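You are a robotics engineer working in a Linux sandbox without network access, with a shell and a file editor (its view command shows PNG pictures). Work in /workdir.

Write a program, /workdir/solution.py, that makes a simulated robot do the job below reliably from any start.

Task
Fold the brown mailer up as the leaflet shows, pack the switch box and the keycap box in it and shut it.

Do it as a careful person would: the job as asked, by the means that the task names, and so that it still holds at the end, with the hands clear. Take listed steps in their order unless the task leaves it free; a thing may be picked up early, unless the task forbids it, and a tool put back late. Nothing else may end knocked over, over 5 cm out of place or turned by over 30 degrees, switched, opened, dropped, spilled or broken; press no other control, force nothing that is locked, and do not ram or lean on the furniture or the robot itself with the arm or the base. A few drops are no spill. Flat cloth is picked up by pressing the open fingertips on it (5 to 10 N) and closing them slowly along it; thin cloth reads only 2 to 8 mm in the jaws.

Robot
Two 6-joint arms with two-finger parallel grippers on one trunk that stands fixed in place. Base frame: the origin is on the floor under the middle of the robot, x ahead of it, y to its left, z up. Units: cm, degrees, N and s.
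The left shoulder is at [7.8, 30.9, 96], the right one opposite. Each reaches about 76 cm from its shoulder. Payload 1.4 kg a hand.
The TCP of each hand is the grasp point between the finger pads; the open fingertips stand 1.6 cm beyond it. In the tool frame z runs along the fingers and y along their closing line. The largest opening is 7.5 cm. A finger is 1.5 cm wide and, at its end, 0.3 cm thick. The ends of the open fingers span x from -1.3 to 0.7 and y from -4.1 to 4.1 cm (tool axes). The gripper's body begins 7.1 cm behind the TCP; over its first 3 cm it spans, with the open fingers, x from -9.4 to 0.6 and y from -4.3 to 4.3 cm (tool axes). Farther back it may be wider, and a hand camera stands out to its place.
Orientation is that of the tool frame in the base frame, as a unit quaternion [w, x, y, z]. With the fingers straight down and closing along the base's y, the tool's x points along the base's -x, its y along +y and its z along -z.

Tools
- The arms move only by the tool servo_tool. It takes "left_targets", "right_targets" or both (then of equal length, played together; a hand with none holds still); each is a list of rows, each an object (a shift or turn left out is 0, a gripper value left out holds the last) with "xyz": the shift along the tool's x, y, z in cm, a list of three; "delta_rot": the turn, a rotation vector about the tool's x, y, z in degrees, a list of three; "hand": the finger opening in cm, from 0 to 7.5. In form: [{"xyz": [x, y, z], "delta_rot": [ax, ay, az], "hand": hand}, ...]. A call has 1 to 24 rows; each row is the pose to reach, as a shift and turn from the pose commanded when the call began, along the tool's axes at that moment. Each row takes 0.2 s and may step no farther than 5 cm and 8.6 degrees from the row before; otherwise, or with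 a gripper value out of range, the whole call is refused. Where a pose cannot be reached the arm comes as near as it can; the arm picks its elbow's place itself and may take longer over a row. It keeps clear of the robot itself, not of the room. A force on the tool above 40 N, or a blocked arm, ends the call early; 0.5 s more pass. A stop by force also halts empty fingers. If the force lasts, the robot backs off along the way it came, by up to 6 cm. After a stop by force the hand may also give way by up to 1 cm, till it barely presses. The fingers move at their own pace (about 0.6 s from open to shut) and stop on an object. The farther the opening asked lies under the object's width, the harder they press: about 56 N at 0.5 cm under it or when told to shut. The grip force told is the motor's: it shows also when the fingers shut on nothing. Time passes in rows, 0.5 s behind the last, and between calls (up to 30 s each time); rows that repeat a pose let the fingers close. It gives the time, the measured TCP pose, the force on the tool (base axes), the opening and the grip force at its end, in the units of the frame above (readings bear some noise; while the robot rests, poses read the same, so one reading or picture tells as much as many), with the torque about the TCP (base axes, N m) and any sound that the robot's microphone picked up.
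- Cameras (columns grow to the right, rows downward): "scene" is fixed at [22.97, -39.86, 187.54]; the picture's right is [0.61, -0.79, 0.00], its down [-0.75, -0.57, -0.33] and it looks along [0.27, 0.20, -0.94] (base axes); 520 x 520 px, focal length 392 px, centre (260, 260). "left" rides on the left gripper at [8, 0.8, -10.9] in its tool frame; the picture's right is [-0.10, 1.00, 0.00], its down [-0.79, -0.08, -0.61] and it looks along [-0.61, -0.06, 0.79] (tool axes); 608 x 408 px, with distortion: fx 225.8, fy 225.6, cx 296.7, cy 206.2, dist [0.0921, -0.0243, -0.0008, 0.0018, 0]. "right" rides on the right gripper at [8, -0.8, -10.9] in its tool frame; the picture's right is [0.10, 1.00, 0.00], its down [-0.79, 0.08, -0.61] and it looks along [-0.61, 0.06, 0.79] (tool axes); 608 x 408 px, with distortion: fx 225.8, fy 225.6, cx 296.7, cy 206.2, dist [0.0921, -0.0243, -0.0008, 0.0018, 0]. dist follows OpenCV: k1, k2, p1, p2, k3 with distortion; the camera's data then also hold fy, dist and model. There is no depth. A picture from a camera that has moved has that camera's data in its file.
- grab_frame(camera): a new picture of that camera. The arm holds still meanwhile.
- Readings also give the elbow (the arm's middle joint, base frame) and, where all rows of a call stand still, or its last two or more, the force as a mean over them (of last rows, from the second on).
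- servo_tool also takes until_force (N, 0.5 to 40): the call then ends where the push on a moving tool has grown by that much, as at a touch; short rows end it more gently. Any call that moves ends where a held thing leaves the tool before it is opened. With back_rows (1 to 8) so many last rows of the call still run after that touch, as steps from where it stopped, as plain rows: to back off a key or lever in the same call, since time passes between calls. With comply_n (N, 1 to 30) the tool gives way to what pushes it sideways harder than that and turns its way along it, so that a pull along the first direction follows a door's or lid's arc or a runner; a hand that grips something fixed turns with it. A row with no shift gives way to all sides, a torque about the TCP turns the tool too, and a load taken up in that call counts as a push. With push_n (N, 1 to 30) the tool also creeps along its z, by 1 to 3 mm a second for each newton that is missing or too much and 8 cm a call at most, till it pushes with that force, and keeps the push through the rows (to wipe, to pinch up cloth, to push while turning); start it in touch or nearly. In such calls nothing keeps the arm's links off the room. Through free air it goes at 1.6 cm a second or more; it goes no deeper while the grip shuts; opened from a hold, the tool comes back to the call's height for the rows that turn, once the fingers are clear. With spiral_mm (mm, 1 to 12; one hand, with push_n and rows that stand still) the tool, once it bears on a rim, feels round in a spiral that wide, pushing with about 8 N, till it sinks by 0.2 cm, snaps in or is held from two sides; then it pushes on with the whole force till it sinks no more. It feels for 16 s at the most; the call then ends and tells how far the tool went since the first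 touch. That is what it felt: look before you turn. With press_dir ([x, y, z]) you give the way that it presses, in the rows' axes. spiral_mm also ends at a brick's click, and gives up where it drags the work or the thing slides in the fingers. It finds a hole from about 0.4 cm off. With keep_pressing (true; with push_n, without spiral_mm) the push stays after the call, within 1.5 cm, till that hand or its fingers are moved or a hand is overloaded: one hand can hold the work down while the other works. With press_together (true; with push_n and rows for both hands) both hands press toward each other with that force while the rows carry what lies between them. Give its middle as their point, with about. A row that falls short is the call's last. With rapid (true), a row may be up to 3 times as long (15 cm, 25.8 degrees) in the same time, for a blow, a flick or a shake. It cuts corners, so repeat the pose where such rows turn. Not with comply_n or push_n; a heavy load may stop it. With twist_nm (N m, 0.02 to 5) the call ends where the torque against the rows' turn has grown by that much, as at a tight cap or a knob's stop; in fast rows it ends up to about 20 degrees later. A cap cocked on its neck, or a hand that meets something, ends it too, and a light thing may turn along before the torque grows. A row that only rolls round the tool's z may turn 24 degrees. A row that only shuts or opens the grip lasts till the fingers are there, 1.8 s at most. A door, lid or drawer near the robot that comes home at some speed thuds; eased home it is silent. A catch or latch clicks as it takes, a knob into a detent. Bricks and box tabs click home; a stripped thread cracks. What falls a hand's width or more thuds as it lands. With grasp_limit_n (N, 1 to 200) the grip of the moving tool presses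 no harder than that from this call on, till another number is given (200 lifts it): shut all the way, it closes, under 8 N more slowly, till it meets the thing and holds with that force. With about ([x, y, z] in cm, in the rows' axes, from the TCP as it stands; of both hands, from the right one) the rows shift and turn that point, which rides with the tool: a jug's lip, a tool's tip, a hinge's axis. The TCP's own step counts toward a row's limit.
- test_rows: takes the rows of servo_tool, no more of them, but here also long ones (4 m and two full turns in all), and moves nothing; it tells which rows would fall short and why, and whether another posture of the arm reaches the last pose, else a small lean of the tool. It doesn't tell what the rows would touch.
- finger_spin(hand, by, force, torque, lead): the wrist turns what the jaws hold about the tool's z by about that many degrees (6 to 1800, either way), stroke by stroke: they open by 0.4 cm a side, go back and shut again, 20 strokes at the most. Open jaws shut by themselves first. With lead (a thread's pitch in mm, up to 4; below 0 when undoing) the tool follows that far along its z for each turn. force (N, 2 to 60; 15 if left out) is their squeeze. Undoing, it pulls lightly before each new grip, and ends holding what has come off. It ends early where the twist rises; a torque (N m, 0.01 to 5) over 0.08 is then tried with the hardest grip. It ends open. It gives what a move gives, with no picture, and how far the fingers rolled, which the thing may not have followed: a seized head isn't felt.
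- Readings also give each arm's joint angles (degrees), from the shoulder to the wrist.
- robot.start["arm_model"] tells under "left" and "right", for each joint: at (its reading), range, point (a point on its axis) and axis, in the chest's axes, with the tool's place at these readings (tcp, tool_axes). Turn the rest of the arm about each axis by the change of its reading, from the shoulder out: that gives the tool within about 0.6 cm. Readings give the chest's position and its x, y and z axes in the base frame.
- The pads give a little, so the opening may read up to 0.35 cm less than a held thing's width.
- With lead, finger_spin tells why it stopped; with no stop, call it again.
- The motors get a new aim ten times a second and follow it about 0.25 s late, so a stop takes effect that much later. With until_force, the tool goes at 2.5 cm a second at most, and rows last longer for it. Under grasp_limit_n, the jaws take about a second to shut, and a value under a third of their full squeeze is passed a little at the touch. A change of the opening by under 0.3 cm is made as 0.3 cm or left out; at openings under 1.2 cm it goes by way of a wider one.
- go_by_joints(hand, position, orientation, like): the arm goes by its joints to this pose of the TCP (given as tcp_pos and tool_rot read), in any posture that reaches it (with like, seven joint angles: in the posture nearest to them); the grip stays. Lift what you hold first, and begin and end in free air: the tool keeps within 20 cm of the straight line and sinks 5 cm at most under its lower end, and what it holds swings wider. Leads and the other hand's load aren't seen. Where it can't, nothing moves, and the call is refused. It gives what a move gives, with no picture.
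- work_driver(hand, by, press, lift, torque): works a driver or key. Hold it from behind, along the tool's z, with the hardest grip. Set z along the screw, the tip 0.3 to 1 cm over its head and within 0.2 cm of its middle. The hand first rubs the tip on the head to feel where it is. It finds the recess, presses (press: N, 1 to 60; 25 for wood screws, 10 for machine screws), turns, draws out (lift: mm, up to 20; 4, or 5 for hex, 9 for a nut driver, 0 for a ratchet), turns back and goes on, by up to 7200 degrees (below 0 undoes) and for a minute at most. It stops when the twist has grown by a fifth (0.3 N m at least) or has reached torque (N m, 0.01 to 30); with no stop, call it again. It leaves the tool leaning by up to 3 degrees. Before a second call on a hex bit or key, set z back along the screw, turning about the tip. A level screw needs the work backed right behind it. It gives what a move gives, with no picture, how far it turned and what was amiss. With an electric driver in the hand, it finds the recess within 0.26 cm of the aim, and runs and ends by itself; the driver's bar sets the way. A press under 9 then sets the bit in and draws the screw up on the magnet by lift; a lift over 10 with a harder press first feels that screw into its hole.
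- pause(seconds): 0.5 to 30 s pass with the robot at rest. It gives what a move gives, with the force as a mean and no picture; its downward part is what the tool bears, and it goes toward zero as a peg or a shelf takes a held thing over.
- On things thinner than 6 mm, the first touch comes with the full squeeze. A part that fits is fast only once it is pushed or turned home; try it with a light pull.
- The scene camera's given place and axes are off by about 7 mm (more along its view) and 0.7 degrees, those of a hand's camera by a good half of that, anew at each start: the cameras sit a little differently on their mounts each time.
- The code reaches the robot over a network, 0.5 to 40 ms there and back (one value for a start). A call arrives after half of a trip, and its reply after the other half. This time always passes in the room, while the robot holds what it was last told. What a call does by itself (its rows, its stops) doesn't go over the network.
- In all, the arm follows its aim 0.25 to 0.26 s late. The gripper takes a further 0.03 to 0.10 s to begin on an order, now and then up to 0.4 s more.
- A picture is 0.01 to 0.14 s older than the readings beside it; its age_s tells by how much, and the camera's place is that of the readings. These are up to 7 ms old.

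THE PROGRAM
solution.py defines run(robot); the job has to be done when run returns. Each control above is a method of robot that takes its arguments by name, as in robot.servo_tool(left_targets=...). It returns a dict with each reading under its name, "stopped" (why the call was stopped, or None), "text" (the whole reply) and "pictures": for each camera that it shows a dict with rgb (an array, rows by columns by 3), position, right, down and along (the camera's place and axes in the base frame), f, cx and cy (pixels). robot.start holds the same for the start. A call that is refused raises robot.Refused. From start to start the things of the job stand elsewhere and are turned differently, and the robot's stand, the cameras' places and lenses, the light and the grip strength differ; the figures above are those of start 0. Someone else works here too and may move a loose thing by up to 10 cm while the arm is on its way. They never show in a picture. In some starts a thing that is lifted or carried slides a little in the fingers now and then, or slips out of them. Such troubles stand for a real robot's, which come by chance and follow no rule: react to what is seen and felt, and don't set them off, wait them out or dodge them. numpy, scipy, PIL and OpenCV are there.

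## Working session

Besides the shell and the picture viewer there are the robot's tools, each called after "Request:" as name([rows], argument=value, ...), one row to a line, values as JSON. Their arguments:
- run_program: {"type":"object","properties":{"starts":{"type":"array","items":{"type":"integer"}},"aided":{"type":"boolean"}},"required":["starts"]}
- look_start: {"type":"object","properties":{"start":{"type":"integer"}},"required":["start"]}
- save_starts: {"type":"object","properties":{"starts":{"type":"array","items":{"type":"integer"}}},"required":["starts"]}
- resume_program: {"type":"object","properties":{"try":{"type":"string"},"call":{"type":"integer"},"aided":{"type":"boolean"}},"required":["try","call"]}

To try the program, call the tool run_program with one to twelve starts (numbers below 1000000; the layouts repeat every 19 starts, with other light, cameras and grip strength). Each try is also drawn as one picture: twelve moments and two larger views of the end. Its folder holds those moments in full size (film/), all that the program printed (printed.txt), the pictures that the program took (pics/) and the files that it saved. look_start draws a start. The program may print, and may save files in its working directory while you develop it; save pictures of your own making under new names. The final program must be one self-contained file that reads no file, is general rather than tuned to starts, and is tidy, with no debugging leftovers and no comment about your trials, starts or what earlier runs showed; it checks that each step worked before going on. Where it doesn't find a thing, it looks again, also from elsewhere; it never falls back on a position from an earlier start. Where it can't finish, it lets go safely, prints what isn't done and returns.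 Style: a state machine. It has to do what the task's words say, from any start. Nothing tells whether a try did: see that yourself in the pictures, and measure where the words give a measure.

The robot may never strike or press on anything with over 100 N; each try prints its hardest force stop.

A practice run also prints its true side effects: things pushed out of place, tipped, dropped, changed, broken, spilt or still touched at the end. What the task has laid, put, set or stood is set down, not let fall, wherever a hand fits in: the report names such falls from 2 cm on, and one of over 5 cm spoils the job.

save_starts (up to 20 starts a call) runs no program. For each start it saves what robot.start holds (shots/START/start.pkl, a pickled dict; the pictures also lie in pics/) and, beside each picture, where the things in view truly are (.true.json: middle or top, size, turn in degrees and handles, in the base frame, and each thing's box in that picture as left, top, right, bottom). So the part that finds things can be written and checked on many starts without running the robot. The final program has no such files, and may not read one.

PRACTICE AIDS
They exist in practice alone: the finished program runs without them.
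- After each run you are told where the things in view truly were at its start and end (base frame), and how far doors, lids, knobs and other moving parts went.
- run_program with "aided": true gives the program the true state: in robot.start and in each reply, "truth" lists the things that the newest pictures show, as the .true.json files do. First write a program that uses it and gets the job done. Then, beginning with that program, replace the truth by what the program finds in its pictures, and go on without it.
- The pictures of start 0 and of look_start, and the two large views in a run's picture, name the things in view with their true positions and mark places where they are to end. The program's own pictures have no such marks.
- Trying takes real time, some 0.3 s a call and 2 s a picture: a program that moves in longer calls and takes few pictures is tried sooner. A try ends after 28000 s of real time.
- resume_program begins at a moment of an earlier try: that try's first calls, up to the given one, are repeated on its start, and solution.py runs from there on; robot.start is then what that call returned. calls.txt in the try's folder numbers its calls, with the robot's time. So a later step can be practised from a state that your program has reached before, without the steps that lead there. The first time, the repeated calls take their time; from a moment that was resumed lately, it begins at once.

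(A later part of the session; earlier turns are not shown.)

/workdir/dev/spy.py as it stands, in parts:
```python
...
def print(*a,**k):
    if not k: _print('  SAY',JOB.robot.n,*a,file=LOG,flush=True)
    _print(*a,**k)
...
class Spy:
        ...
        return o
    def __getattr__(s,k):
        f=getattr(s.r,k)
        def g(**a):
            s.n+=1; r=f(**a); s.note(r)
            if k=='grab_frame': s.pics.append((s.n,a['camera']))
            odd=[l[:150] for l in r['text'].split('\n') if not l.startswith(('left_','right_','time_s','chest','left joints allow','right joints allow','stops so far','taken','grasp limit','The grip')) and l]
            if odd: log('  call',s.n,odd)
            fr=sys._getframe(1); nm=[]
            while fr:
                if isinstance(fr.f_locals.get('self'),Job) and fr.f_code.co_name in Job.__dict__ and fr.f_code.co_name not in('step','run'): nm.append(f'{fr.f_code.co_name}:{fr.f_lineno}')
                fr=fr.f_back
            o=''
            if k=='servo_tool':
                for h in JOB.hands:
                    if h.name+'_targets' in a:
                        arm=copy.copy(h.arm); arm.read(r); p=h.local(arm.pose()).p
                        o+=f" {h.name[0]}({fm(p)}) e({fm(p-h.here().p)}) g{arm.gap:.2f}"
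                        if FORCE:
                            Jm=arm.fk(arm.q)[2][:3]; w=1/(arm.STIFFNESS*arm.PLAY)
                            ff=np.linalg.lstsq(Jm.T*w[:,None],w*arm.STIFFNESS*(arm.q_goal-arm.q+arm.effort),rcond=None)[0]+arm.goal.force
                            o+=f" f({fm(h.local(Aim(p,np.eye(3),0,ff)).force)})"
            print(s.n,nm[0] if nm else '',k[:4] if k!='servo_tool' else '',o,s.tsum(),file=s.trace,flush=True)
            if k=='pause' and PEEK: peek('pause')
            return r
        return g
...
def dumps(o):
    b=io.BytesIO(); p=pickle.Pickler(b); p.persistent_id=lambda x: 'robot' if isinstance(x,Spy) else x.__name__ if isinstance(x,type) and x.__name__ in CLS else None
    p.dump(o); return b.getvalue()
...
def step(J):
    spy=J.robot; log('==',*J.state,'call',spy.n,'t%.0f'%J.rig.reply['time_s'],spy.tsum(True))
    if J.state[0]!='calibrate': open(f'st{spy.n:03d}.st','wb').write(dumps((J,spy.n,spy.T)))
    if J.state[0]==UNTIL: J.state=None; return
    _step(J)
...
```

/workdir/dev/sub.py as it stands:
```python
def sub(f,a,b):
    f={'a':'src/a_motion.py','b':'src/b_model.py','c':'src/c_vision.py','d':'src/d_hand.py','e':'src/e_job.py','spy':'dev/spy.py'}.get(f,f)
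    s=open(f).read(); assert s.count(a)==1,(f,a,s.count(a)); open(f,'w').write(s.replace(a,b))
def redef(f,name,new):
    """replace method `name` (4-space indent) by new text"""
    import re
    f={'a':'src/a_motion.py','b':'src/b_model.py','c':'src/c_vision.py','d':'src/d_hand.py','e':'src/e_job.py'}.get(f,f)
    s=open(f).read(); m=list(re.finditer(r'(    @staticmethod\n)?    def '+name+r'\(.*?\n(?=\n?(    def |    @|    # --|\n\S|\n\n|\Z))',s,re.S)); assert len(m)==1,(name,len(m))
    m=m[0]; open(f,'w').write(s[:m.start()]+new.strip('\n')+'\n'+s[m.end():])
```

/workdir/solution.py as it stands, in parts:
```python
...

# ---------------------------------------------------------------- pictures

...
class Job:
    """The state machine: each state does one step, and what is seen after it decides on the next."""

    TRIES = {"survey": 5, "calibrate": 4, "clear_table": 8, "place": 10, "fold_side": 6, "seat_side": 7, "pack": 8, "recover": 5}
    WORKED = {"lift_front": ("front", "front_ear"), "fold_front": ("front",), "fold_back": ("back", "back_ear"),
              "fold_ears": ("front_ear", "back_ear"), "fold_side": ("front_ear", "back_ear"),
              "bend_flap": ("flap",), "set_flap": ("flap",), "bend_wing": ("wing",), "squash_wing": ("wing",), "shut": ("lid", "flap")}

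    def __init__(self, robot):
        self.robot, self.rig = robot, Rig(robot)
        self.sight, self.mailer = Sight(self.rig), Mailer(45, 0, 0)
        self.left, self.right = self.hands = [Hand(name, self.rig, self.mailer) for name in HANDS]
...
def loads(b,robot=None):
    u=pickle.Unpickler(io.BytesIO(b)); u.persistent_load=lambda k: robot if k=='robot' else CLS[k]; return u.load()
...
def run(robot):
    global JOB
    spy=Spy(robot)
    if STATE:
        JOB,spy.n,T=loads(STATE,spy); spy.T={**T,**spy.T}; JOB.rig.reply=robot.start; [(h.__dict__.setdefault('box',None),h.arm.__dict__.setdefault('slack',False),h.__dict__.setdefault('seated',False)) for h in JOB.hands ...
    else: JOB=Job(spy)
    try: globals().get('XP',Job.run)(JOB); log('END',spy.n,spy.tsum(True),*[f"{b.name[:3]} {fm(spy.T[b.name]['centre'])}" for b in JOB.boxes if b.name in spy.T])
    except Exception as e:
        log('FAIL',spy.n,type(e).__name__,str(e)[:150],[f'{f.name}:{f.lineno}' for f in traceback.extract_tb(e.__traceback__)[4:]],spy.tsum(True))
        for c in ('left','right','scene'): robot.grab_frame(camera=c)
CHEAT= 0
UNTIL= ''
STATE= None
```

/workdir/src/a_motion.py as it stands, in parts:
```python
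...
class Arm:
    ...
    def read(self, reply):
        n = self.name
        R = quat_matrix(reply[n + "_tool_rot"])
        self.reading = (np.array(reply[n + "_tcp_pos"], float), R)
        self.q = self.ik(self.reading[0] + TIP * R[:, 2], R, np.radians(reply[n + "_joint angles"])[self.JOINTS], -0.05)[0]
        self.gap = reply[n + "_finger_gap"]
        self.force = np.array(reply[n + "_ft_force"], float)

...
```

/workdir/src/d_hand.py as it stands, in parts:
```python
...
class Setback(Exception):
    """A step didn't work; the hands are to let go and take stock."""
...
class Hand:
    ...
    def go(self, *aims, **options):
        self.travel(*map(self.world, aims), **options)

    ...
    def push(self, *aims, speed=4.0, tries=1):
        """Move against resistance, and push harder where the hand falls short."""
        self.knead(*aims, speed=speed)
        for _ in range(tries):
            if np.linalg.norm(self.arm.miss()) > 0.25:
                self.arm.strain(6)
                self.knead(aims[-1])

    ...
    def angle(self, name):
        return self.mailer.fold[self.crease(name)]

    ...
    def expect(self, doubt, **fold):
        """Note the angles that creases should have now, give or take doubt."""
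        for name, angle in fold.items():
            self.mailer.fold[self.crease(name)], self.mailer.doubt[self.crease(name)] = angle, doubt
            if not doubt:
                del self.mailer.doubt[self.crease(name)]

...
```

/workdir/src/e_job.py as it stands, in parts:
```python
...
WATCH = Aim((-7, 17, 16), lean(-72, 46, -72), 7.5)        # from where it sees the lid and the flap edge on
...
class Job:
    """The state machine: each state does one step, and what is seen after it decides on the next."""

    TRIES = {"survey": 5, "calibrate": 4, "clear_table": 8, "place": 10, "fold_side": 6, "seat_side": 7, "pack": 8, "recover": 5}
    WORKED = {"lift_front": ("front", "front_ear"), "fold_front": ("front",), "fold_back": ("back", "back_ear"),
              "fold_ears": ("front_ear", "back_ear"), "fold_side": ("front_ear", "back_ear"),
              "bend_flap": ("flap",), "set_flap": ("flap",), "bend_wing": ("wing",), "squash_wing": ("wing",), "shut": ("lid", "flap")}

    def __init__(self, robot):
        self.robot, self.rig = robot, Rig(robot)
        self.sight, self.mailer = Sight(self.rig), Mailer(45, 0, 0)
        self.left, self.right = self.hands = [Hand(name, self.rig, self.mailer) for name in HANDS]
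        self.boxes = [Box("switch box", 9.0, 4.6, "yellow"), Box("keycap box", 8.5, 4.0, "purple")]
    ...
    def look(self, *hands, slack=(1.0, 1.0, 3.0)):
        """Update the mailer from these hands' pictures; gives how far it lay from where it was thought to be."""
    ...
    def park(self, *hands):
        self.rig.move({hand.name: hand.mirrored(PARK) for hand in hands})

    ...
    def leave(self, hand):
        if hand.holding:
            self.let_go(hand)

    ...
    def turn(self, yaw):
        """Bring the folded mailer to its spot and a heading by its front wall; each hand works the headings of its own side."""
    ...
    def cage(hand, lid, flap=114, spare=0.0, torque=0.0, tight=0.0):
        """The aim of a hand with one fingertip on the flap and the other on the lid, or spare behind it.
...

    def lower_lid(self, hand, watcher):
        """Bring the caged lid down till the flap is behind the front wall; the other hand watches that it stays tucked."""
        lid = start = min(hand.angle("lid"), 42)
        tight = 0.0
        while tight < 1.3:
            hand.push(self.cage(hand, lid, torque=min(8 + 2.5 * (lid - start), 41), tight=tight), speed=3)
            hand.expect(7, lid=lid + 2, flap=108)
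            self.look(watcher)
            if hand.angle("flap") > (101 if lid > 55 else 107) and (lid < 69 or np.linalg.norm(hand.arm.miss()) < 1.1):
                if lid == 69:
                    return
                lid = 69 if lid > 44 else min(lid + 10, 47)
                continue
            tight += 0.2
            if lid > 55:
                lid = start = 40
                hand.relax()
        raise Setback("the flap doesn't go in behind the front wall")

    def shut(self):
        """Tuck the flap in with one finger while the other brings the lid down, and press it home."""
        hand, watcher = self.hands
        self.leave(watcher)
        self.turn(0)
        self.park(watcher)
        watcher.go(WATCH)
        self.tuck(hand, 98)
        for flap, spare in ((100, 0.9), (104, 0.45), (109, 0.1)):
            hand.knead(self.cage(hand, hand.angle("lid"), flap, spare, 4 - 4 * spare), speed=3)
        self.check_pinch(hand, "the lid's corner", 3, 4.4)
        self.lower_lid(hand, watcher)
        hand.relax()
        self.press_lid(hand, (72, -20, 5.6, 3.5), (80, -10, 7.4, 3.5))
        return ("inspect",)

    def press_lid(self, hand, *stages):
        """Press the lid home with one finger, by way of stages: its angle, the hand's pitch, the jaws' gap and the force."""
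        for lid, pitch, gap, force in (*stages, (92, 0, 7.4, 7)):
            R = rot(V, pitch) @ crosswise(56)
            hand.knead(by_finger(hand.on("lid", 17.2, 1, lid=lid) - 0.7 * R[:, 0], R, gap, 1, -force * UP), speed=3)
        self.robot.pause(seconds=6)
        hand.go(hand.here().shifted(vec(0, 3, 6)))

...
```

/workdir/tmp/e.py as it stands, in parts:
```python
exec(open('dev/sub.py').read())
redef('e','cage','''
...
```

```bash
cd /workdir && dev/tr 112_start110 590 612; ls runs/110_start110/*.st | tail -5; grep -n "^== \|SAY" runs/111_start110/log.txt | head; sed -n 1,40p runs/111_start110/trace.txt
```

```text
590 look:932 grab M46.0,1.3,8
591 approach:956 l(-2.2,7.5,17.2) e(0.1,-0.1,0.1) g5.00 
594 tuck:1675 l(-0.8,0.6,16.9) e(0,0,-0.1) g5.00 
595 tuck:1677 l(-1.0,0.7,14.2) e(-0.3,0,-0.3) g5.00 L=34
596 tuck:1677 l(-1.0,0.7,14.1) e(-0.3,0.1,-0.4) g5.00 
597 tuck:1677 l(-0.8,0.9,13.6) e(-0.2,0.3,-0.4) g5.00 L=39
598 tuck:1677 l(-0.9,0.8,13.6) e(-0.2,0.2,-0.4) g5.00 
599 tuck:1677 l(-0.6,0.6,13.3) e(-0.2,0,-0.3) g5.00 M46.1,1.3,8 L=42
600 tuck:1677 l(-0.4,0.6,13.4) e(0,0,-0.2) g5.00 M46.2,1.3,8
601 tuck:1677 l(-0.2,0.5,13.3) e(0,-0.1,0.1) g5.00 T=75 L=44
602 shut:1731 l(0.8,0.6,13.6) e(0.6,0,0.4) g5.00 M46.8,1.4,8
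603 shut:1731 l(0.9,0.6,13.5) e(0.8,0,0.4) g4.61 M47.1,1.4,8 L=45
604 shut:1731 l(1.2,0.6,13.2) e(1.2,0,0.4) g4.10 M48.1,1.7,7 L=47
605 lower_lid:1708 l(1.1,0.8,13.2) e(1.0,0.2,0.4) g3.82 M48.2,1.7,7
606 lower_lid:1708 l(0.8,0.7,13.0) e(0.7,0.1,0.3) g3.82 
608 lower_lid:1708 l(0.3,0.7,12.2) e(0.2,0.1,-0.3) g3.82 M50.5,1.7,0 L=50
609 lower_lid:1708 l(0.4,0.7,12.4) e(0.2,0.1,-0.1) g3.82 
611 lower_lid:1708 l(0.3,0.5,12.4) e(0,-0.1,0.1) g3.82 M52.7,1.5,-2 T=78 L=48
runs/110_start110/st474.st
runs/110_start110/st510.st
runs/110_start110/st534.st
runs/110_start110/st559.st
runs/110_start110/st566.st
475 let_go:966   r(-9.9,8.6,10.7) e(-0.1,0.2,-0.2) g3.17 M45.8,1.3,1 be+=89 be-=89 F=90 fe-=90 i+=92 i-=93 o+=90 o-=90 t+=88 t-=86 w+=101 w-=101
476 park:959   r(-13.1,35.2,22.0) e(-0.0,-0.0,-0.0) g7.49 M45.8,1.3,1 B=90 T=73 fe+=90
477 xshut:1957   r(-7.1,17.1,15.9) e(-0.1,0.1,-0.1) g7.49 M45.8,1.3,1
478 xshut:1957 go_b  M45.8,1.3,1
479 approach:951   l(4.0,7.5,22.0) e(-0.0,-0.1,0.2) g5.04 M45.8,1.3,1
480 approach:952 go_b  M45.8,1.3,1
481 look:927 grab  M45.8,1.3,1
482 tuck:1670   l(4.0,0.6,20.1) e(-0.0,0.0,-0.1) g5.04 M45.8,1.3,1
483 tuck:1672   l(3.9,0.6,17.6) e(-0.1,0.0,-0.1) g5.04 M45.8,1.3,1 T=77 L=2
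484 tuck:1672   l(3.6,0.7,16.6) e(-0.2,0.1,-0.3) g5.04 M45.8,1.3,1 T=91
485 tuck:1672   l(3.6,0.7,16.6) e(-0.2,0.1,-0.3) g5.04 M45.8,1.3,1
486 tuck:1672   l(3.8,0.6,16.0) e(0.0,0.0,-0.1) g5.04 M45.8,1.3,1 T=101
487 tuck:1672   l(4.1,0.8,15.0) e(0.1,0.2,-0.2) g5.04 M45.9,1.2,1 T=116
488 tuck:1672   l(4.1,0.8,15.0) e(0.0,0.2,-0.2) g5.04 M45.9,1.2,1
489 xshut:1962   l(3.5,0.5,15.0) e(0.0,-0.1,-0.2) g3.46 M46.7,1.2,0 L=6
490 xshut:1962   l(3.6,0.6,15.0) e(0.1,-0.0,-0.2) g3.46 M46.7,1.2,0
491 xshut:1962   l(2.1,0.6,14.7) e(-0.1,0.0,0.1) g3.49 M46.7,1.3,0 T=108 L=14
492 xshut:1962   l(0.7,0.7,13.7) e(-0.2,0.1,0.0) g3.46 M46.7,1.3,0 T=105 L=26
493 xshut:1962   l(-0.3,0.7,12.6) e(-0.3,0.1,0.0) g3.78 M46.7,1.3,0 T=101 L=36
494 xshut:1962   l(-0.4,0.7,12.4) e(-0.4,0.1,-0.2) g3.82 M46.7,1.3,0
495 xshut:1962   l(-1.4,0.8,11.1) e(-0.5,0.2,-0.4) g3.78 M46.7,1.3,0 T=98 L=50
496 xshut:1962   l(-1.4,0.8,11.1) e(-0.5,0.2,-0.4) g3.78 M46.7,1.3,0
497 look:927 grab  M46.7,1.3,0
498 xshut:1962   l(-1.6,0.9,9.9) e(0.1,0.3,-0.4) g3.89 M46.8,1.3,0 T=102 L=57
499 xshut:1962   l(-1.7,0.9,9.9) e(0.0,0.3,-0.4) g3.89 M46.8,1.3,0
500 look:927 grab  M46.8,1.3,0
501 xshut:1962   l(-1.6,0.8,9.5) e(0.7,0.2,0.4) g3.92 M47.1,1.3,0 T=104 L=59
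502 xshut:1962   l(-1.7,0.7,9.4) e(0.6,0.1,0.3) g3.92 M47.1,1.2,0
503 look:927 grab  M47.1,1.2,0
504 xshut:1962   l(-1.3,0.5,9.4) e(1.3,-0.2,1.3) g3.92 M47.6,1.0,0
505 xshut:1962   l(-1.1,0.2,9.8) e(1.4,-0.4,1.7) g3.92 M47.7,0.8,1 L=56
506 xshut:1962   l(-1.2,0.5,9.3) e(1.3,-0.1,1.2) g3.92 r(-6.6,17.0,15.9) e(0.0,0.0,0.0) g7.49 M47.8,0.9,1 T=102 L=59
507 look:927 grab  M47.8,0.9,1
508 xshut:1972   l(-3.2,1.2,7.2) e(0.3,0.6,-0.5) g5.65 M47.2,1.5,1 T=74 L=78
509 xshut:1972   l(-4.2,1.0,6.8) e(0.4,0.4,-0.4) g7.38 M47.1,1.5,1 T=69 L=83
510 xshut:1972   l(-3.5,0.6,6.9) e(1.2,-0.0,0.3) g7.38 M47.1,1.5,1 T=60 L=84
511 xshut:1973 paus  M47.1,1.5,1
512 xshut:1974   l(-6.2,14.0,13.8) e(-0.2,0.0,-0.2) g6.95 M47.0,1.7,1 L=51
513 xshut:1974 grab  M47.0,1.7,1
```

```bash
cd /workdir && cp -r src src_bak_0830 && cat > tmp/ed.py <<'EOF'
exec(open('dev/sub.py').read())
redef('e','lower_lid','''
    def lower_lid(self, hand, watcher):
        """Bring the caged lid down till the flap is behind the front wall; the other hand watches that it stays tucked."""
        start, tight = hand.angle("lid"), 0.0
        for lid in (start, *np.linspace(start, 47, int(np.ceil((47 - start) / 12)) + 1)[1:], 57, 68):
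            for again in (lid < 50, False):
                hand.push(self.cage(hand, lid, torque=min(8 + 2.5 * (lid - start), 38), tight=tight), speed=3)
                hand.expect(7, lid=lid + 4, flap=108)
                self.look(watcher)
                if hand.angle("flap") < 97:
                    raise Setback("the flap has come untucked")
                if hand.angle("flap") > 107 or tight > 0.5 or not again:
                    break
                tight += 0.2
''')
sub('e','''        self.leave(watcher)
        self.turn(0)
        self.park(watcher)
        watcher.go(WATCH)''','''        self.leave(watcher)
        if hand.angle("lid") < 20:
            self.turn(0)
        self.park(watcher)
        watcher.go(WATCH)''')
sub('e','''        self.press_lid(hand, (72, -20, 5.6, 3.5), (80, -10, 7.4, 3.5))''','''        self.press_lid(hand, (74, -20, 5.6, 3.5), (80, -10, 7.4, 3.5))''')
sub('e','"seat_side": 7, "pack": 8, "recover": 5}','"seat_side": 7, "pack": 8,\n             "inspect": 12, "recover": 5}')
EOF
python3 tmp/ed.py && dev/mk 0 "" runs/110_start110/st474.st
```

```text
(no output)
```

Request:
resume_program(try="110_start110", call=474, aided=true)

```text
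start 110: the program ran to its end; ended at 861 s after 48 calls; force stops 0; side effects: none; picture: runs/113_start110/film.png
truly, at the start (base frame, cm): brown mailer middle [45.6, 4.5, 74.1], turned -4.0 degrees; switch box middle [41.8, 37.9, 74.8], turned -115.0 degrees; brown mailer inside top [45.6, 4.9, 74.3], turned -4.0 degrees; keycap box middle [40.2, -19.6, 74.8], turned 4.0 degrees; brown mailer left front ear middle [34.4, -2.7, 74.1], turned to -0.0 degrees (shut 90.0, open 0.0); brown mailer left inner wall middle [27.5, 5.6, 74.1], turned to -0.0 degrees (shut 90.0, open 0.0); brown mailer left wall top middle [30.6, 5.4, 74.1], turned to -0.0 degrees (shut 90.0, open 0.0); brown mailer left outer wall middle [33.9, 5.2, 74.1], turned to -0.0 degrees (shut 90.0, open 0.0); brown mailer front wall middle [45.1, -3.5, 74.1], turned to 0.0 degrees (shut 90.0, open 0.0); brown mailer left back ear middle [35.4, 13.1, 74.1], turned to 0.0 degrees (shut 90.0, open 0.0); brown mailer left lid wing middle [36.9, 21.0, 74.1], turned to 0.0 degrees (shut 90.0, open 0.0); brown mailer back wall middle [46.1, 12.5, 74.1], turned to -0.0 degrees (shut 90.0, open 0.0); brown mailer lid middle [46.6, 20.4, 74.1], turned to -0.0 degrees (shut 90.0, open 0.0); brown mailer tuck flap middle [47.1, 27.9, 74.1], turned to -0.0 degrees (shut 90.0, open 0.0); brown mailer right front ear middle [55.8, -4.1, 74.1], turned to -0.0 degrees (shut 90.0, open 0.0); brown mailer right outer wall middle [57.3, 3.7, 74.1], turned to -0.0 degrees (shut 90.0, open 0.0)
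truly, at the end (base frame, cm): folded teal t-shirt middle [51.4, -42.6, 76.9], turned -89.0 degrees; folded black t-shirt middle [53.1, -42.1, 74.9], turned -91.0 degrees; brown mailer left wall top middle [47.1, 11.4, 80.0], turned to 87.7 degrees (shut 90.0, open 0.0); putty pot middle [47.5, 58.3, 76.9], turned -90.0 degrees; brown mailer left outer wall middle [47.1, 11.7, 77.1], turned to 89.5 degrees (shut 90.0, open 0.0); brown mailer left inner wall middle [47.1, 11.0, 77.2], turned to 91.6 degrees (shut 90.0, open 0.0); brown mailer left lid wing middle [47.2, 10.2, 77.6], turned to 100.5 degrees (shut 90.0, open 0.0); brown mailer right wall top middle [47.6, -5.6, 80.0], turned to 86.4 degrees (shut 90.0, open 0.0); brown mailer right outer wall middle [47.6, -6.0, 77.1], turned to 89.5 degrees (shut 90.0, open 0.0); brown mailer right inner wall middle [47.6, -5.3, 77.2], turned to 92.9 degrees (shut 90.0, open 0.0); brown mailer right lid wing middle [47.6, -4.4, 77.6], turned to 100.5 degrees (shut 90.0, open 0.0); brown mailer front wall middle [42.2, 2.7, 77.0], turned to 89.2 degrees (shut 90.0, open 0.0); brown mailer tuck flap middle [42.5, 2.7, 76.9], turned to 88.1 degrees (shut 90.0, open 0.0); brown mailer lid middle [47.4, 2.9, 79.7], turned to 91.4 degrees (shut 90.0, open 0.0); cleaning caddy middle [48.3, 62.8, 75.2], turned -90.0 degrees; swab tube middle [47.0, 70.6, 78.5], turned -90.0 degrees
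truly, parts that move: brown mailer left front ear turns from 90 (shut) to 0 (open) degrees: -0 at the start, -0 to -0 on the way, -0 at the end; brown mailer left inner wall turns from 90 (shut) to 0 (open) degrees: -0 at the start, -0 to 91.6 on the way, 91.6 at the end; brown mailer left wall top turns from 90 (shut) to 0 (open) degrees: -0 at the start, -0 to 87.8 on the way, 87.7 at the end; brown mailer left outer wall turns from 90 (shut) to 0 (open) degrees: -0 at the start, -0 to 89.5 on the way, 89.5 at the end; brown mailer front wall turns from 90 (shut) to 0 (open) degrees: 0 at the start, 0 to 89.9 on the way, 89.2 at the end; brown mailer left back ear turns from 90 (shut) to 0 (open) degrees: 0 at the start, 0 to 0 on the way, 0 at the end; brown mailer left lid wing turns from 90 (shut) to 0 (open) degrees: 0 at the start, 0 to 100.7 on the way, 100.5 at the end; brown mailer back wall turns from 90 (shut) to 0 (open) degrees: -0 at the start, -0 to 91.3 on the way, 91.2 at the end
Done: the mailer is folded, packed and shut.
```

```bash
cd /workdir && grep -v "  look" runs/113_start110/log.txt; tail -32 runs/113_start110/trace.txt; ls runs/110_start10[1278]/st4*.st
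```

```text
== shut call 474 t808 M46.0,1.3,1 B=90 T=73 F=90 fe-=90 i-=93 o+=90 o-=90 t+=88 t-=88 w+=101 w-=101
  lid 480 L1/0 T73/73
  lid 491 L7/3 T112/114
  lid 494 L19/14 T109/110
  lid 497 L26/21 T112/114
  lid 500 L36/32 T113/115
  lid 503 L54/50 T110/112
  lid 506 L69/65 T106/108
  lid 509 L77/74 T107/102
== inspect call 514 t851 M47.3,2.9,2 T=88 F=89 fe-=89 i+=92 i-=93 L=91 o-=90 w+=100 w-=100
  lid 517 L89/91 T88/88
  SAY 522 Done: the mailer is folded, packed and shut.
END 522 M47.3,2.9,2 i+=92 i-=93 o+=90 o-=90 w+=100 swi 47.5,3.1,75.1 key 47.4,2.4,76.8
491 look:933 grab  M45.9,1.3,1
492 lower_lid:1709   l(1.2,0.2,14.7) e(-0.7,-0.4,0.3) g3.38 M45.9,1.4,1 T=109 L=14
493 lower_lid:1709   l(1.4,0.4,14.6) e(-0.6,-0.2,0.2) g3.38 M45.9,1.4,1
494 look:933 grab  M45.9,1.4,1
495 lower_lid:1709   l(0.6,0.3,13.6) e(0.0,-0.3,0.3) g3.64 M45.9,1.4,1 T=114 L=20
496 lower_lid:1709   l(0.5,0.4,13.5) e(-0.1,-0.2,0.2) g3.64 M45.9,1.4,1
497 look:933 grab  M45.9,1.4,1
498 lower_lid:1709   l(-0.5,0.5,12.2) e(0.0,-0.1,0.2) g3.92 M45.8,1.4,1 L=31
499 lower_lid:1709   l(-0.6,0.6,12.1) e(-0.0,-0.1,0.1) g3.96 M45.8,1.4,1
500 look:933 grab  M45.8,1.4,1
501 lower_lid:1709   l(-1.8,0.6,10.4) e(-0.3,0.0,-0.3) g3.92 M45.8,1.4,1 L=49
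502 lower_lid:1709   l(-1.9,0.7,10.3) e(-0.3,0.0,-0.4) g3.92 M45.8,1.4,1
503 look:933 grab  M45.8,1.4,1
504 lower_lid:1709   l(-2.1,1.3,8.6) e(-0.0,0.6,-0.8) g3.96 M46.5,2.2,1 T=108 L=65
505 lower_lid:1709   l(-2.3,1.1,8.6) e(-0.1,0.5,-0.7) g3.96 M46.5,2.2,1
506 look:933 grab  M46.5,2.2,1
507 lower_lid:1709   l(-2.4,1.0,7.6) e(0.1,0.4,-0.6) g3.96 M47.3,2.6,2 T=103 L=74
508 lower_lid:1709   l(-2.3,1.1,7.6) e(0.2,0.5,-0.6) g3.92 M47.4,2.8,2
509 look:933 grab  M47.4,2.8,2
510 press_lid:1739   l(-3.4,0.6,7.4) e(0.1,0.0,-0.1) g5.65 M47.3,2.9,2
511 press_lid:1739   l(-3.9,0.7,7.2) e(0.7,0.1,-0.0) g7.45 M47.3,2.9,2 T=100 L=76
512 press_lid:1739   l(-4.3,0.7,6.4) e(0.4,0.1,-0.2) g7.45 M47.3,2.9,2 T=88 L=91
513 press_lid:1740 paus  M47.3,2.9,2
514 press_lid:1741   l(-4.6,3.6,12.8) e(0.1,0.0,0.2) g7.45 M47.3,2.9,2
515 inspect:1745   l(-6.9,17.0,16.1) e(0.1,-0.0,0.1) g7.45 r(-7.0,17.0,15.8) e(-0.0,0.0,-0.2) g7.49 M47.3,2.9,2
516 look:933 grab  M47.3,2.9,2
517 look:933 grab  M47.3,2.9,2
518 let_go:972   l(-9.5,24.1,22.9) e(-0.1,0.1,-0.0) g7.45 M47.3,2.9,2
519 withdraw:1768   l(-9.5,24.1,22.9) e(-0.1,0.1,-0.0) g7.45 M47.3,2.9,2
520 let_go:972   r(-9.0,23.6,22.9) e(-0.0,-0.0,-0.0) g7.49 M47.3,2.9,2
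521 withdraw:1768   r(-9.1,23.7,22.9) e(-0.1,0.0,-0.0) g7.49 M47.3,2.9,2
522 park:965   l(-14.2,33.0,22.0) e(-0.1,-0.0,-0.0) g7.45 r(-14.5,37.0,21.9) e(0.0,-0.0,-0.1) g7.49 M47.3,2.9,2
runs/110_start101/st409.st
runs/110_start101/st423.st
runs/110_start101/st433.st
runs/110_start101/st452.st
runs/110_start101/st470.st
runs/110_start101/st491.st
runs/110_start102/st403.st
runs/110_start102/st423.st
runs/110_start102/st439.st
runs/110_start102/st457.st
runs/110_start102/st484.st
runs/110_start102/st493.st
runs/110_start107/st407.st
runs/110_start107/st427.st
runs/110_start107/st445.st
runs/110_start107/st465.st
runs/110_start107/st499.st
runs/110_start108/st407.st
runs/110_start108/st417.st
runs/110_start108/st436.st
runs/110_start108/st454.st
runs/110_start108/st474.st
```

View /workdir/runs/113_start110/film.png

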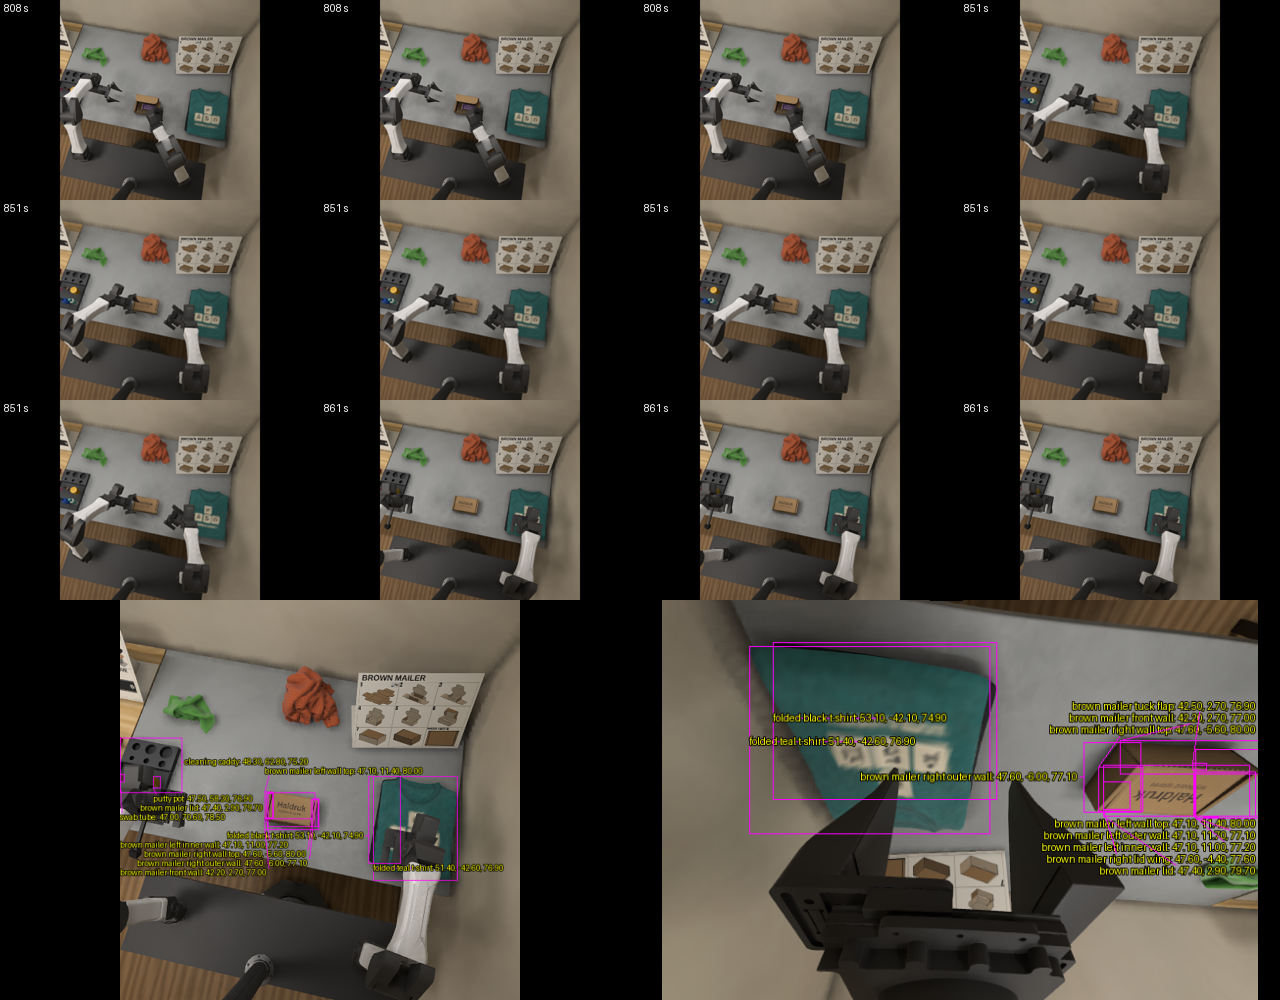

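```bash
cd /workdir && cat > tmp/ed.py <<'EOF'
exec(open('dev/sub.py').read())
sub('e','[1:], 57, 68):','[1:], 55, 66):')
sub('e','2.5 * (lid - start), 38)','2.5 * (lid - start), 36)')
sub('spy','JOB,spy.n,T=loads(STATE,spy);','JOB,spy.n,T=min((loads(s,spy) for s in STATE),key=lambda s:abs(s[0].rig.reply["time_s"]-robot.start["time_s"])+np.abs(np.array(s[0].rig.reply["right_tcp_pos"])-robot.start["right_tcp_pos"]).sum());')
sub('dev/mk',"open(a[2],'rb').read() if a[2]","[open(f,'rb').read() for f in a[2].split(',')] if a[2]")
EOF
python3 tmp/ed.py && ls -la runs/110_start101/st491.st && dev/mk 0 "" runs/110_start101/st491.st,runs/110_start102/st457.st,runs/110_start107/st465.st,runs/110_start108/st474.st; ls -la solution.py
```

```text
-rw-r--r-- 1 agent agent 8961317 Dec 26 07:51 runs/110_start101/st491.st
-rw-r--r-- 1 agent agent 105945925 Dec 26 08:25 solution.py
```

```bash
cd /workdir && cat > dev/mk <<'EOF'
#!/bin/bash
# mk CHEAT UNTIL [statefile,...] [experiment]
cd /workdir; cat src/[a-z]_*.py dev/spy.py $4 > solution.py
python3 - "$@" > tmp/tail.py <<'P'
import sys,os
a=sys.argv[1:]+['']*3
S=None
if a[2]:
    src=open('solution.py').read(); files=[open(f,'rb').read() for f in a[2].split(',')]; os.chdir('tmp'); G={'__name__':'sol'}; exec(src,G); S=[]
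    for b in files:
        J,n,T=G['loads'](b,G['Spy'].__new__(G['Spy']) if 0 else object.__new__(type('Spy',(G['Spy'],),{'__getattr__':lambda s,k:(_ for _ in ()).throw(AttributeError(k))})))
        if J.state[0] not in('survey','calibrate','clear_table'): J.views=[]
        J.rig.reply={k:v for k,v in J.rig.reply.items() if k!='pictures'}
        S.append(G['dumps']((J,n,T)))
print('CHEAT=',int(a[0] or 0)); print('UNTIL=',repr(a[1])); print('STATE=',S)
P
cat tmp/tail.py >> solution.py; python3 -m py_compile solution.py
EOF
dev/mk 0 "" runs/110_start101/st491.st,runs/110_start102/st457.st,runs/110_start107/st465.st,runs/110_start108/st474.st; ls -la solution.py
```

```text
-rw-r--r-- 1 agent agent 465922 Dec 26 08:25 solution.py
```

Request:
resume_program(try="110_start101", call=491, aided=true)

```text
start 101: the program ran to its end; ended at 864 s after 49 calls; force stops 0; side effects: none; picture: runs/114_start101/film.png
truly, at the start (base frame, cm): brown mailer middle [44.2, 7.6, 74.1], turned -142.0 degrees; switch box middle [38.7, 27.8, 74.8], turned 11.0 degrees; brown mailer inside top [44.5, 7.2, 74.3], turned -142.0 degrees; keycap box middle [39.7, -25.6, 74.8], turned -6.0 degrees; screen spray middle [39.0, 50.6, 79.5], turned -90.0 degrees; air blower middle [38.5, 57.3, 79.8], turned -90.0 degrees; red lens brush middle [38.0, 63.8, 78.8], turned -90.0 degrees; putty pot middle [47.5, 53.3, 76.9], turned -90.0 degrees; swab tube middle [47.0, 65.6, 78.5], turned -90.0 degrees; lens fluid bottle middle [48.0, 60.3, 77.4], turned -90.0 degrees; brown mailer right inner wall middle [29.8, -3.5, 74.1], turned to -0.0 degrees (shut 90.0, open 0.0); brown mailer right wall top middle [32.3, -1.6, 74.1], turned to -0.0 degrees (shut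 90.0, open 0.0); brown mailer right outer wall middle [34.9, 0.4, 74.1], turned to -0.0 degrees (shut 90.0, open 0.0); brown mailer right back ear middle [40.5, -5.3, 74.1], turned to 0.0 degrees (shut 90.0, open 0.0); cleaning caddy middle [48.3, 57.8, 75.2], turned -90.0 degrees; brown mailer right front ear middle [30.9, 7.3, 74.1], turned to -0.0 degrees (shut 90.0, open 0.0)
truly, at the end (base frame, cm): screen spray middle [39.0, 50.6, 79.5], turned -90.0 degrees; air blower middle [38.5, 57.3, 79.8], turned -90.0 degrees; folded teal t-shirt middle [51.4, -47.6, 76.9], turned -89.0 degrees; putty pot middle [47.5, 53.3, 76.9], turned -90.0 degrees; folded black t-shirt middle [53.1, -47.1, 74.9], turned -91.0 degrees; brown mailer left wall top middle [46.2, 10.6, 80.0], turned to 87.4 degrees (shut 90.0, open 0.0); red lens brush middle [38.0, 63.8, 78.8], turned -90.0 degrees; brown mailer left outer wall middle [46.2, 10.9, 77.1], turned to 89.5 degrees (shut 90.0, open 0.0); brown mailer left inner wall middle [46.3, 10.2, 77.2], turned to 91.9 degrees (shut 90.0, open 0.0); brown mailer right wall top middle [46.6, -6.5, 80.0], turned to 85.7 degrees (shut 90.0, open 0.0); lens fluid bottle middle [48.0, 60.3, 77.4], turned -90.0 degrees; brown mailer right outer wall middle [46.6, -6.8, 77.1], turned to 89.5 degrees (shut 90.0, open 0.0); brown mailer right inner wall middle [46.6, -6.1, 77.2], turned to 93.6 degrees (shut 90.0, open 0.0); brown mailer right lid wing middle [46.7, -5.3, 77.6], turned to 100.4 degrees (shut 90.0, open 0.0); cleaning caddy middle [48.3, 57.8, 75.2], turned -90.0 degrees; swab tube middle [47.0, 65.6, 78.5], turned -90.0 degrees
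truly, parts that move: brown mailer right inner wall turns from 90 (shut) to 0 (open) degrees: -0 at the start, -0 to 107.8 on the way, 93.6 at the end; brown mailer right wall top turns from 90 (shut) to 0 (open) degrees: -0 at the start, -0.2 to 88.1 on the way, 85.7 at the end; brown mailer right outer wall turns from 90 (shut) to 0 (open) degrees: -0 at the start, -0 to 90.4 on the way, 89.5 at the end; brown mailer right back ear turns from 90 (shut) to 0 (open) degrees: 0 at the start, -24 to 150.9 on the way, 89.5 at the end; brown mailer right front ear turns from 90 (shut) to 0 (open) degrees: -0 at the start, -12.4 to 169.1 on the way, 89.5 at the end; brown mailer front wall turns from 90 (shut) to 0 (open) degrees: 0 at the start, 0 to 142.4 on the way, 89.2 at the end; brown mailer right lid wing turns from 90 (shut) to 0 (open) degrees: 0 at the start, 0 to 172 on the way, 100.4 at the end; brown mailer left front ear turns from 90 (shut) to 0 (open) degrees: -0 at the start, -14.4 to 168.6 on the way, 89.5 at the end
Done: the mailer is folded, packed and shut.
```

Request:
resume_program(try="110_start102", call=457, aided=true)

```text
start 102: the program ran to its end; ended at 828 s after 48 calls; force stops 1, the hardest at 40 N; side effects: none; picture: runs/115_start102/film.png
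truly, at the start (base frame, cm): brown mailer middle [44.6, 8.9, 74.1], turned -106.0 degrees; switch box middle [38.7, 35.4, 74.8], turned 1.0 degrees; brown mailer inside top [45.0, 8.8, 74.3], turned -106.0 degrees; keycap box middle [37.2, -21.1, 74.8], turned 3.0 degrees; brown mailer left front ear middle [39.8, 21.4, 74.1], turned to -0.0 degrees (shut 90.0, open 0.0); brown mailer right front ear middle [34.1, 0.7, 74.1], turned to -0.0 degrees (shut 90.0, open 0.0); brown mailer right inner wall middle [39.7, -8.6, 74.1], turned to -0.0 degrees (shut 90.0, open 0.0); brown mailer left inner wall middle [49.4, 26.4, 74.1], turned to -0.0 degrees (shut 90.0, open 0.0); brown mailer right wall top middle [40.6, -5.5, 74.1], turned to -0.0 degrees (shut 90.0, open 0.0); brown mailer left wall top middle [48.6, 23.4, 74.1], turned to -0.0 degrees (shut 90.0, open 0.0); brown mailer left outer wall middle [47.7, 20.2, 74.1], turned to -0.0 degrees (shut 90.0, open 0.0); brown mailer right outer wall middle [41.4, -2.4, 74.1], turned to -0.0 degrees (shut 90.0, open 0.0); brown mailer front wall middle [36.9, 11.1, 74.1], turned to 0.0 degrees (shut 90.0, open 0.0); brown mailer left back ear middle [55.1, 17.1, 74.1], turned to 0.0 degrees (shut 90.0, open 0.0); brown mailer right back ear middle [49.3, -3.5, 74.1], turned to 0.0 degrees (shut 90.0, open 0.0); screen spray middle [39.0, 55.6, 79.5], turned -90.0 degrees
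truly, at the end (base frame, cm): folded teal t-shirt middle [51.4, -42.6, 76.9], turned -89.0 degrees; screen spray middle [39.0, 55.6, 79.5], turned -90.0 degrees; folded black t-shirt middle [53.1, -42.1, 74.9], turned -91.0 degrees; brown mailer left wall top middle [49.3, 11.3, 80.0], turned to 87.5 degrees (shut 90.0, open 0.0); brown mailer left outer wall middle [49.3, 11.7, 77.1], turned to 89.5 degrees (shut 90.0, open 0.0); brown mailer left inner wall middle [49.3, 11.0, 77.2], turned to 91.8 degrees (shut 90.0, open 0.0); putty pot middle [47.5, 58.3, 76.9], turned -90.0 degrees; air blower middle [38.5, 62.3, 79.8], turned -90.0 degrees; brown mailer right wall top middle [49.4, -5.7, 80.0], turned to 84.4 degrees (shut 90.0, open 0.0); brown mailer front wall middle [44.2, 2.8, 77.0], turned to 89.2 degrees (shut 90.0, open 0.0); brown mailer tuck flap middle [44.5, 2.8, 76.9], turned to 88.1 degrees (shut 90.0, open 0.0); brown mailer lid middle [49.4, 2.8, 79.7], turned to 91.4 degrees (shut 90.0, open 0.0); brown mailer right outer wall middle [49.4, -6.0, 77.1], turned to 89.5 degrees (shut 90.0, open 0.0); red lens brush middle [38.0, 68.8, 78.8], turned -90.0 degrees; lens fluid bottle middle [48.0, 65.3, 77.4], turned -90.0 degrees; brown mailer right inner wall middle [49.4, -5.3, 77.2], turned to 94.9 degrees (shut 90.0, open 0.0)
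truly, parts that move: brown mailer left front ear turns from 90 (shut) to 0 (open) degrees: -0 at the start, -15.7 to 169.2 on the way, 89.4 at the end; brown mailer right front ear turns from 90 (shut) to 0 (open) degrees: -0 at the start, -13.6 to 168.2 on the way, 89.4 at the end; brown mailer right inner wall turns from 90 (shut) to 0 (open) degrees: -0 at the start, -0 to 109.4 on the way, 94.9 at the end; brown mailer left inner wall turns from 90 (shut) to 0 (open) degrees: -0 at the start, -0 to 108.1 on the way, 91.8 at the end; brown mailer right wall top turns from 90 (shut) to 0 (open) degrees: -0 at the start, -0 to 86.8 on the way, 84.4 at the end; brown mailer left wall top turns from 90 (shut) to 0 (open) degrees: -0 at the start, -0 to 93 on the way, 87.5 at the end; brown mailer left outer wall turns from 90 (shut) to 0 (open) degrees: -0 at the start, -0 to 89.8 on the way, 89.5 at the end; brown mailer right outer wall turns from 90 (shut) to 0 (open) degrees: -0 at the start, -0 to 90.4 on the way, 89.5 at the end
Done: the mailer is folded, packed and shut.
```

Request:
resume_program(try="110_start107", call=465, aided=true)

```text
start 107: the program ran to its end; ended at 949 s after 143 calls; force stops 0; side effects: none; picture: runs/116_start107/film.png
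truly, at the start (base frame, cm): brown mailer middle [48.3, 6.9, 74.1], turned -112.0 degrees; switch box middle [53.3, 37.1, 74.8], turned -90.0 degrees; brown mailer inside top [48.7, 6.8, 74.3], turned -112.0 degrees; keycap box middle [52.7, -15.3, 74.8], turned 132.0 degrees; folded teal t-shirt middle [56.4, -42.6, 76.9], turned -89.0 degrees; folded black t-shirt middle [58.1, -42.1, 74.9], turned -91.0 degrees; screen spray middle [44.0, 55.6, 79.5], turned -90.0 degrees; air blower middle [43.5, 62.3, 79.8], turned -90.0 degrees; red lens brush middle [43.0, 68.8, 78.8], turned -90.0 degrees; putty pot middle [52.5, 58.3, 76.9], turned -90.0 degrees; swab tube middle [52.0, 70.6, 78.5], turned -90.0 degrees; brown mailer right inner wall middle [41.5, -9.9, 74.1], turned to -0.0 degrees (shut 90.0, open 0.0)
truly, at the end (base frame, cm): brown mailer middle [60.1, 1.0, 74.1], turned -99.0 degrees; switch box middle [59.6, 1.4, 75.1], turned 82.0 degrees; keycap box middle [59.5, 1.0, 76.8], turned -100.0 degrees; screen spray middle [44.0, 55.6, 79.5], turned -90.0 degrees; folded teal t-shirt middle [56.4, -42.6, 76.9], turned -89.0 degrees; folded black t-shirt middle [58.1, -42.1, 74.9], turned -91.0 degrees; air blower middle [43.5, 62.3, 79.8], turned -90.0 degrees; putty pot middle [52.5, 58.3, 76.9], turned -90.0 degrees; brown mailer right wall top middle [58.7, -7.4, 80.0], turned to 86.7 degrees (shut 90.0, open 0.0); brown mailer right lid wing middle [58.7, -6.2, 81.4], turned to 100.3 degrees (shut 90.0, open 0.0); lens fluid bottle middle [53.0, 65.3, 77.4], turned -90.0 degrees; brown mailer right outer wall middle [58.7, -7.8, 77.1], turned to 89.5 degrees (shut 90.0, open 0.0); brown mailer tuck flap middle [55.2, 1.8, 84.6], turned to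 70.9 degrees (shut 90.0, open 0.0); brown mailer left lid wing middle [61.1, 8.2, 81.4], turned to 100.5 degrees (shut 90.0, open 0.0); brown mailer left wall top middle [61.5, 9.4, 80.0], turned to 86.8 degrees (shut 90.0, open 0.0); brown mailer right inner wall middle [58.8, -7.1, 77.2], turned to 92.6 degrees (shut 90.0, open 0.0)
truly, parts that move: brown mailer right inner wall turns from 90 (shut) to 0 (open) degrees: -0 at the start, -0 to 108.4 on the way, 92.6 at the end; brown mailer front wall turns from 90 (shut) to 0 (open) degrees: 0 at the start, 0 to 142 on the way, 90.6 at the end; brown mailer left front ear turns from 90 (shut) to 0 (open) degrees: -0 at the start, -13.5 to 169.6 on the way, 89.5 at the end; brown mailer right wall top turns from 90 (shut) to 0 (open) degrees: -0 at the start, -0 to 88.8 on the way, 86.7 at the end; brown mailer right outer wall turns from 90 (shut) to 0 (open) degrees: -0 at the start, -0 to 90.4 on the way, 89.5 at the end; brown mailer right front ear turns from 90 (shut) to 0 (open) degrees: -0 at the start, -11.6 to 168.3 on the way, 89.5 at the end; brown mailer left outer wall turns from 90 (shut) to 0 (open) degrees: -0 at the start, -0 to 89.8 on the way, 89.5 at the end; brown mailer right back ear turns from 90 (shut) to 0 (open) degrees: 0 at the start, -24.2 to 145.6 on the way, 89.5 at the end
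shut: the flap has come untucked
shut: the jaws read 4.40 cm at the lid's corner
Not done: the mailer isn't shut
```

Request:
resume_program(try="110_start108", call=474, aided=true)

```text
start 108: the program ran to its end; ended at 862 s after 50 calls; force stops 0; side effects: none; picture: runs/117_start108/film.png
truly, at the start (base frame, cm): brown mailer middle [46.1, -7.9, 74.1], turned -116.0 degrees; switch box middle [49.1, 27.0, 74.8], turned -63.0 degrees; brown mailer inside top [46.4, -8.1, 74.3], turned -116.0 degrees; keycap box middle [47.8, -29.6, 74.8], turned 25.0 degrees; brown mailer right inner wall middle [38.2, -24.2, 74.1], turned to -0.0 degrees (shut 90.0, open 0.0); brown mailer right wall top middle [39.6, -21.4, 74.1], turned to -0.0 degrees (shut 90.0, open 0.0); brown mailer right front ear middle [34.3, -14.1, 74.1], turned to -0.0 degrees (shut 90.0, open 0.0); brown mailer right outer wall middle [41.0, -18.5, 74.1], turned to -0.0 degrees (shut 90.0, open 0.0); screen spray middle [44.0, 45.6, 79.5], turned -90.0 degrees; air blower middle [43.5, 52.3, 79.8], turned -90.0 degrees; brown mailer right back ear middle [48.5, -21.0, 74.1], turned to 0.0 degrees (shut 90.0, open 0.0); red lens brush middle [43.0, 58.8, 78.8], turned -90.0 degrees; brown mailer front wall middle [38.8, -4.4, 74.1], turned to 0.0 degrees (shut 90.0, open 0.0); putty pot middle [52.5, 48.3, 76.9], turned -90.0 degrees; brown mailer back wall middle [53.3, -11.4, 74.1], turned to -0.0 degrees (shut 90.0, open 0.0); brown mailer right lid wing middle [56.2, -23.7, 74.1], turned to 0.0 degrees (shut 90.0, open 0.0)
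truly, at the end (base frame, cm): brown mailer middle [48.7, 2.0, 74.1], turned -91.0 degrees; screen spray middle [44.0, 45.6, 79.5], turned -90.0 degrees; air blower middle [43.5, 52.3, 79.8], turned -90.0 degrees; putty pot middle [52.5, 48.3, 76.9], turned -90.0 degrees; brown mailer left wall top middle [48.9, 10.6, 80.0], turned to 87.1 degrees (shut 90.0, open 0.0); folded teal t-shirt middle [56.4, -52.6, 76.9], turned -89.0 degrees; brown mailer right wall top middle [48.5, -6.5, 80.0], turned to 85.7 degrees (shut 90.0, open 0.0); brown mailer left outer wall middle [48.9, 10.9, 77.1], turned to 89.5 degrees (shut 90.0, open 0.0); folded black t-shirt middle [58.1, -52.1, 74.9], turned -91.0 degrees; brown mailer left inner wall middle [48.9, 10.2, 77.2], turned to 92.2 degrees (shut 90.0, open 0.0); brown mailer right outer wall middle [48.5, -6.8, 77.1], turned to 89.5 degrees (shut 90.0, open 0.0); brown mailer right inner wall middle [48.5, -6.1, 77.2], turned to 93.6 degrees (shut 90.0, open 0.0); brown mailer right lid wing middle [48.6, -5.3, 77.6], turned to 100.7 degrees (shut 90.0, open 0.0); cleaning caddy middle [53.3, 52.8, 75.2], turned -90.0 degrees; brown mailer front wall middle [43.5, 2.2, 77.0], turned to 89.2 degrees (shut 90.0, open 0.0); brown mailer tuck flap middle [43.8, 2.1, 76.9], turned to 88.1 degrees (shut 90.0, open 0.0)
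truly, parts that move: brown mailer right inner wall turns from 90 (shut) to 0 (open) degrees: -0 at the start, -0 to 110.5 on the way, 93.6 at the end; brown mailer right wall top turns from 90 (shut) to 0 (open) degrees: -0 at the start, -0 to 88.8 on the way, 85.7 at the end; brown mailer right front ear turns from 90 (shut) to 0 (open) degrees: -0 at the start, -13.3 to 169.3 on the way, 89.5 at the end; brown mailer right outer wall turns from 90 (shut) to 0 (open) degrees: -0 at the start, -0 to 90.4 on the way, 89.5 at the end; brown mailer right back ear turns from 90 (shut) to 0 (open) degrees: 0 at the start, -24.4 to 151.2 on the way, 89.5 at the end; brown mailer front wall turns from 90 (shut) to 0 (open) degrees: 0 at the start, 0 to 142.8 on the way, 89.2 at the end; brown mailer back wall turns from 90 (shut) to 0 (open) degrees: -0 at the start, -0 to 145.3 on the way, 91.2 at the end; brown mailer right lid wing turns from 90 (shut) to 0 (open) degrees: 0 at the start, 0 to 172 on the way, 100.7 at the end
Done: the mailer is folded, packed and shut.
```

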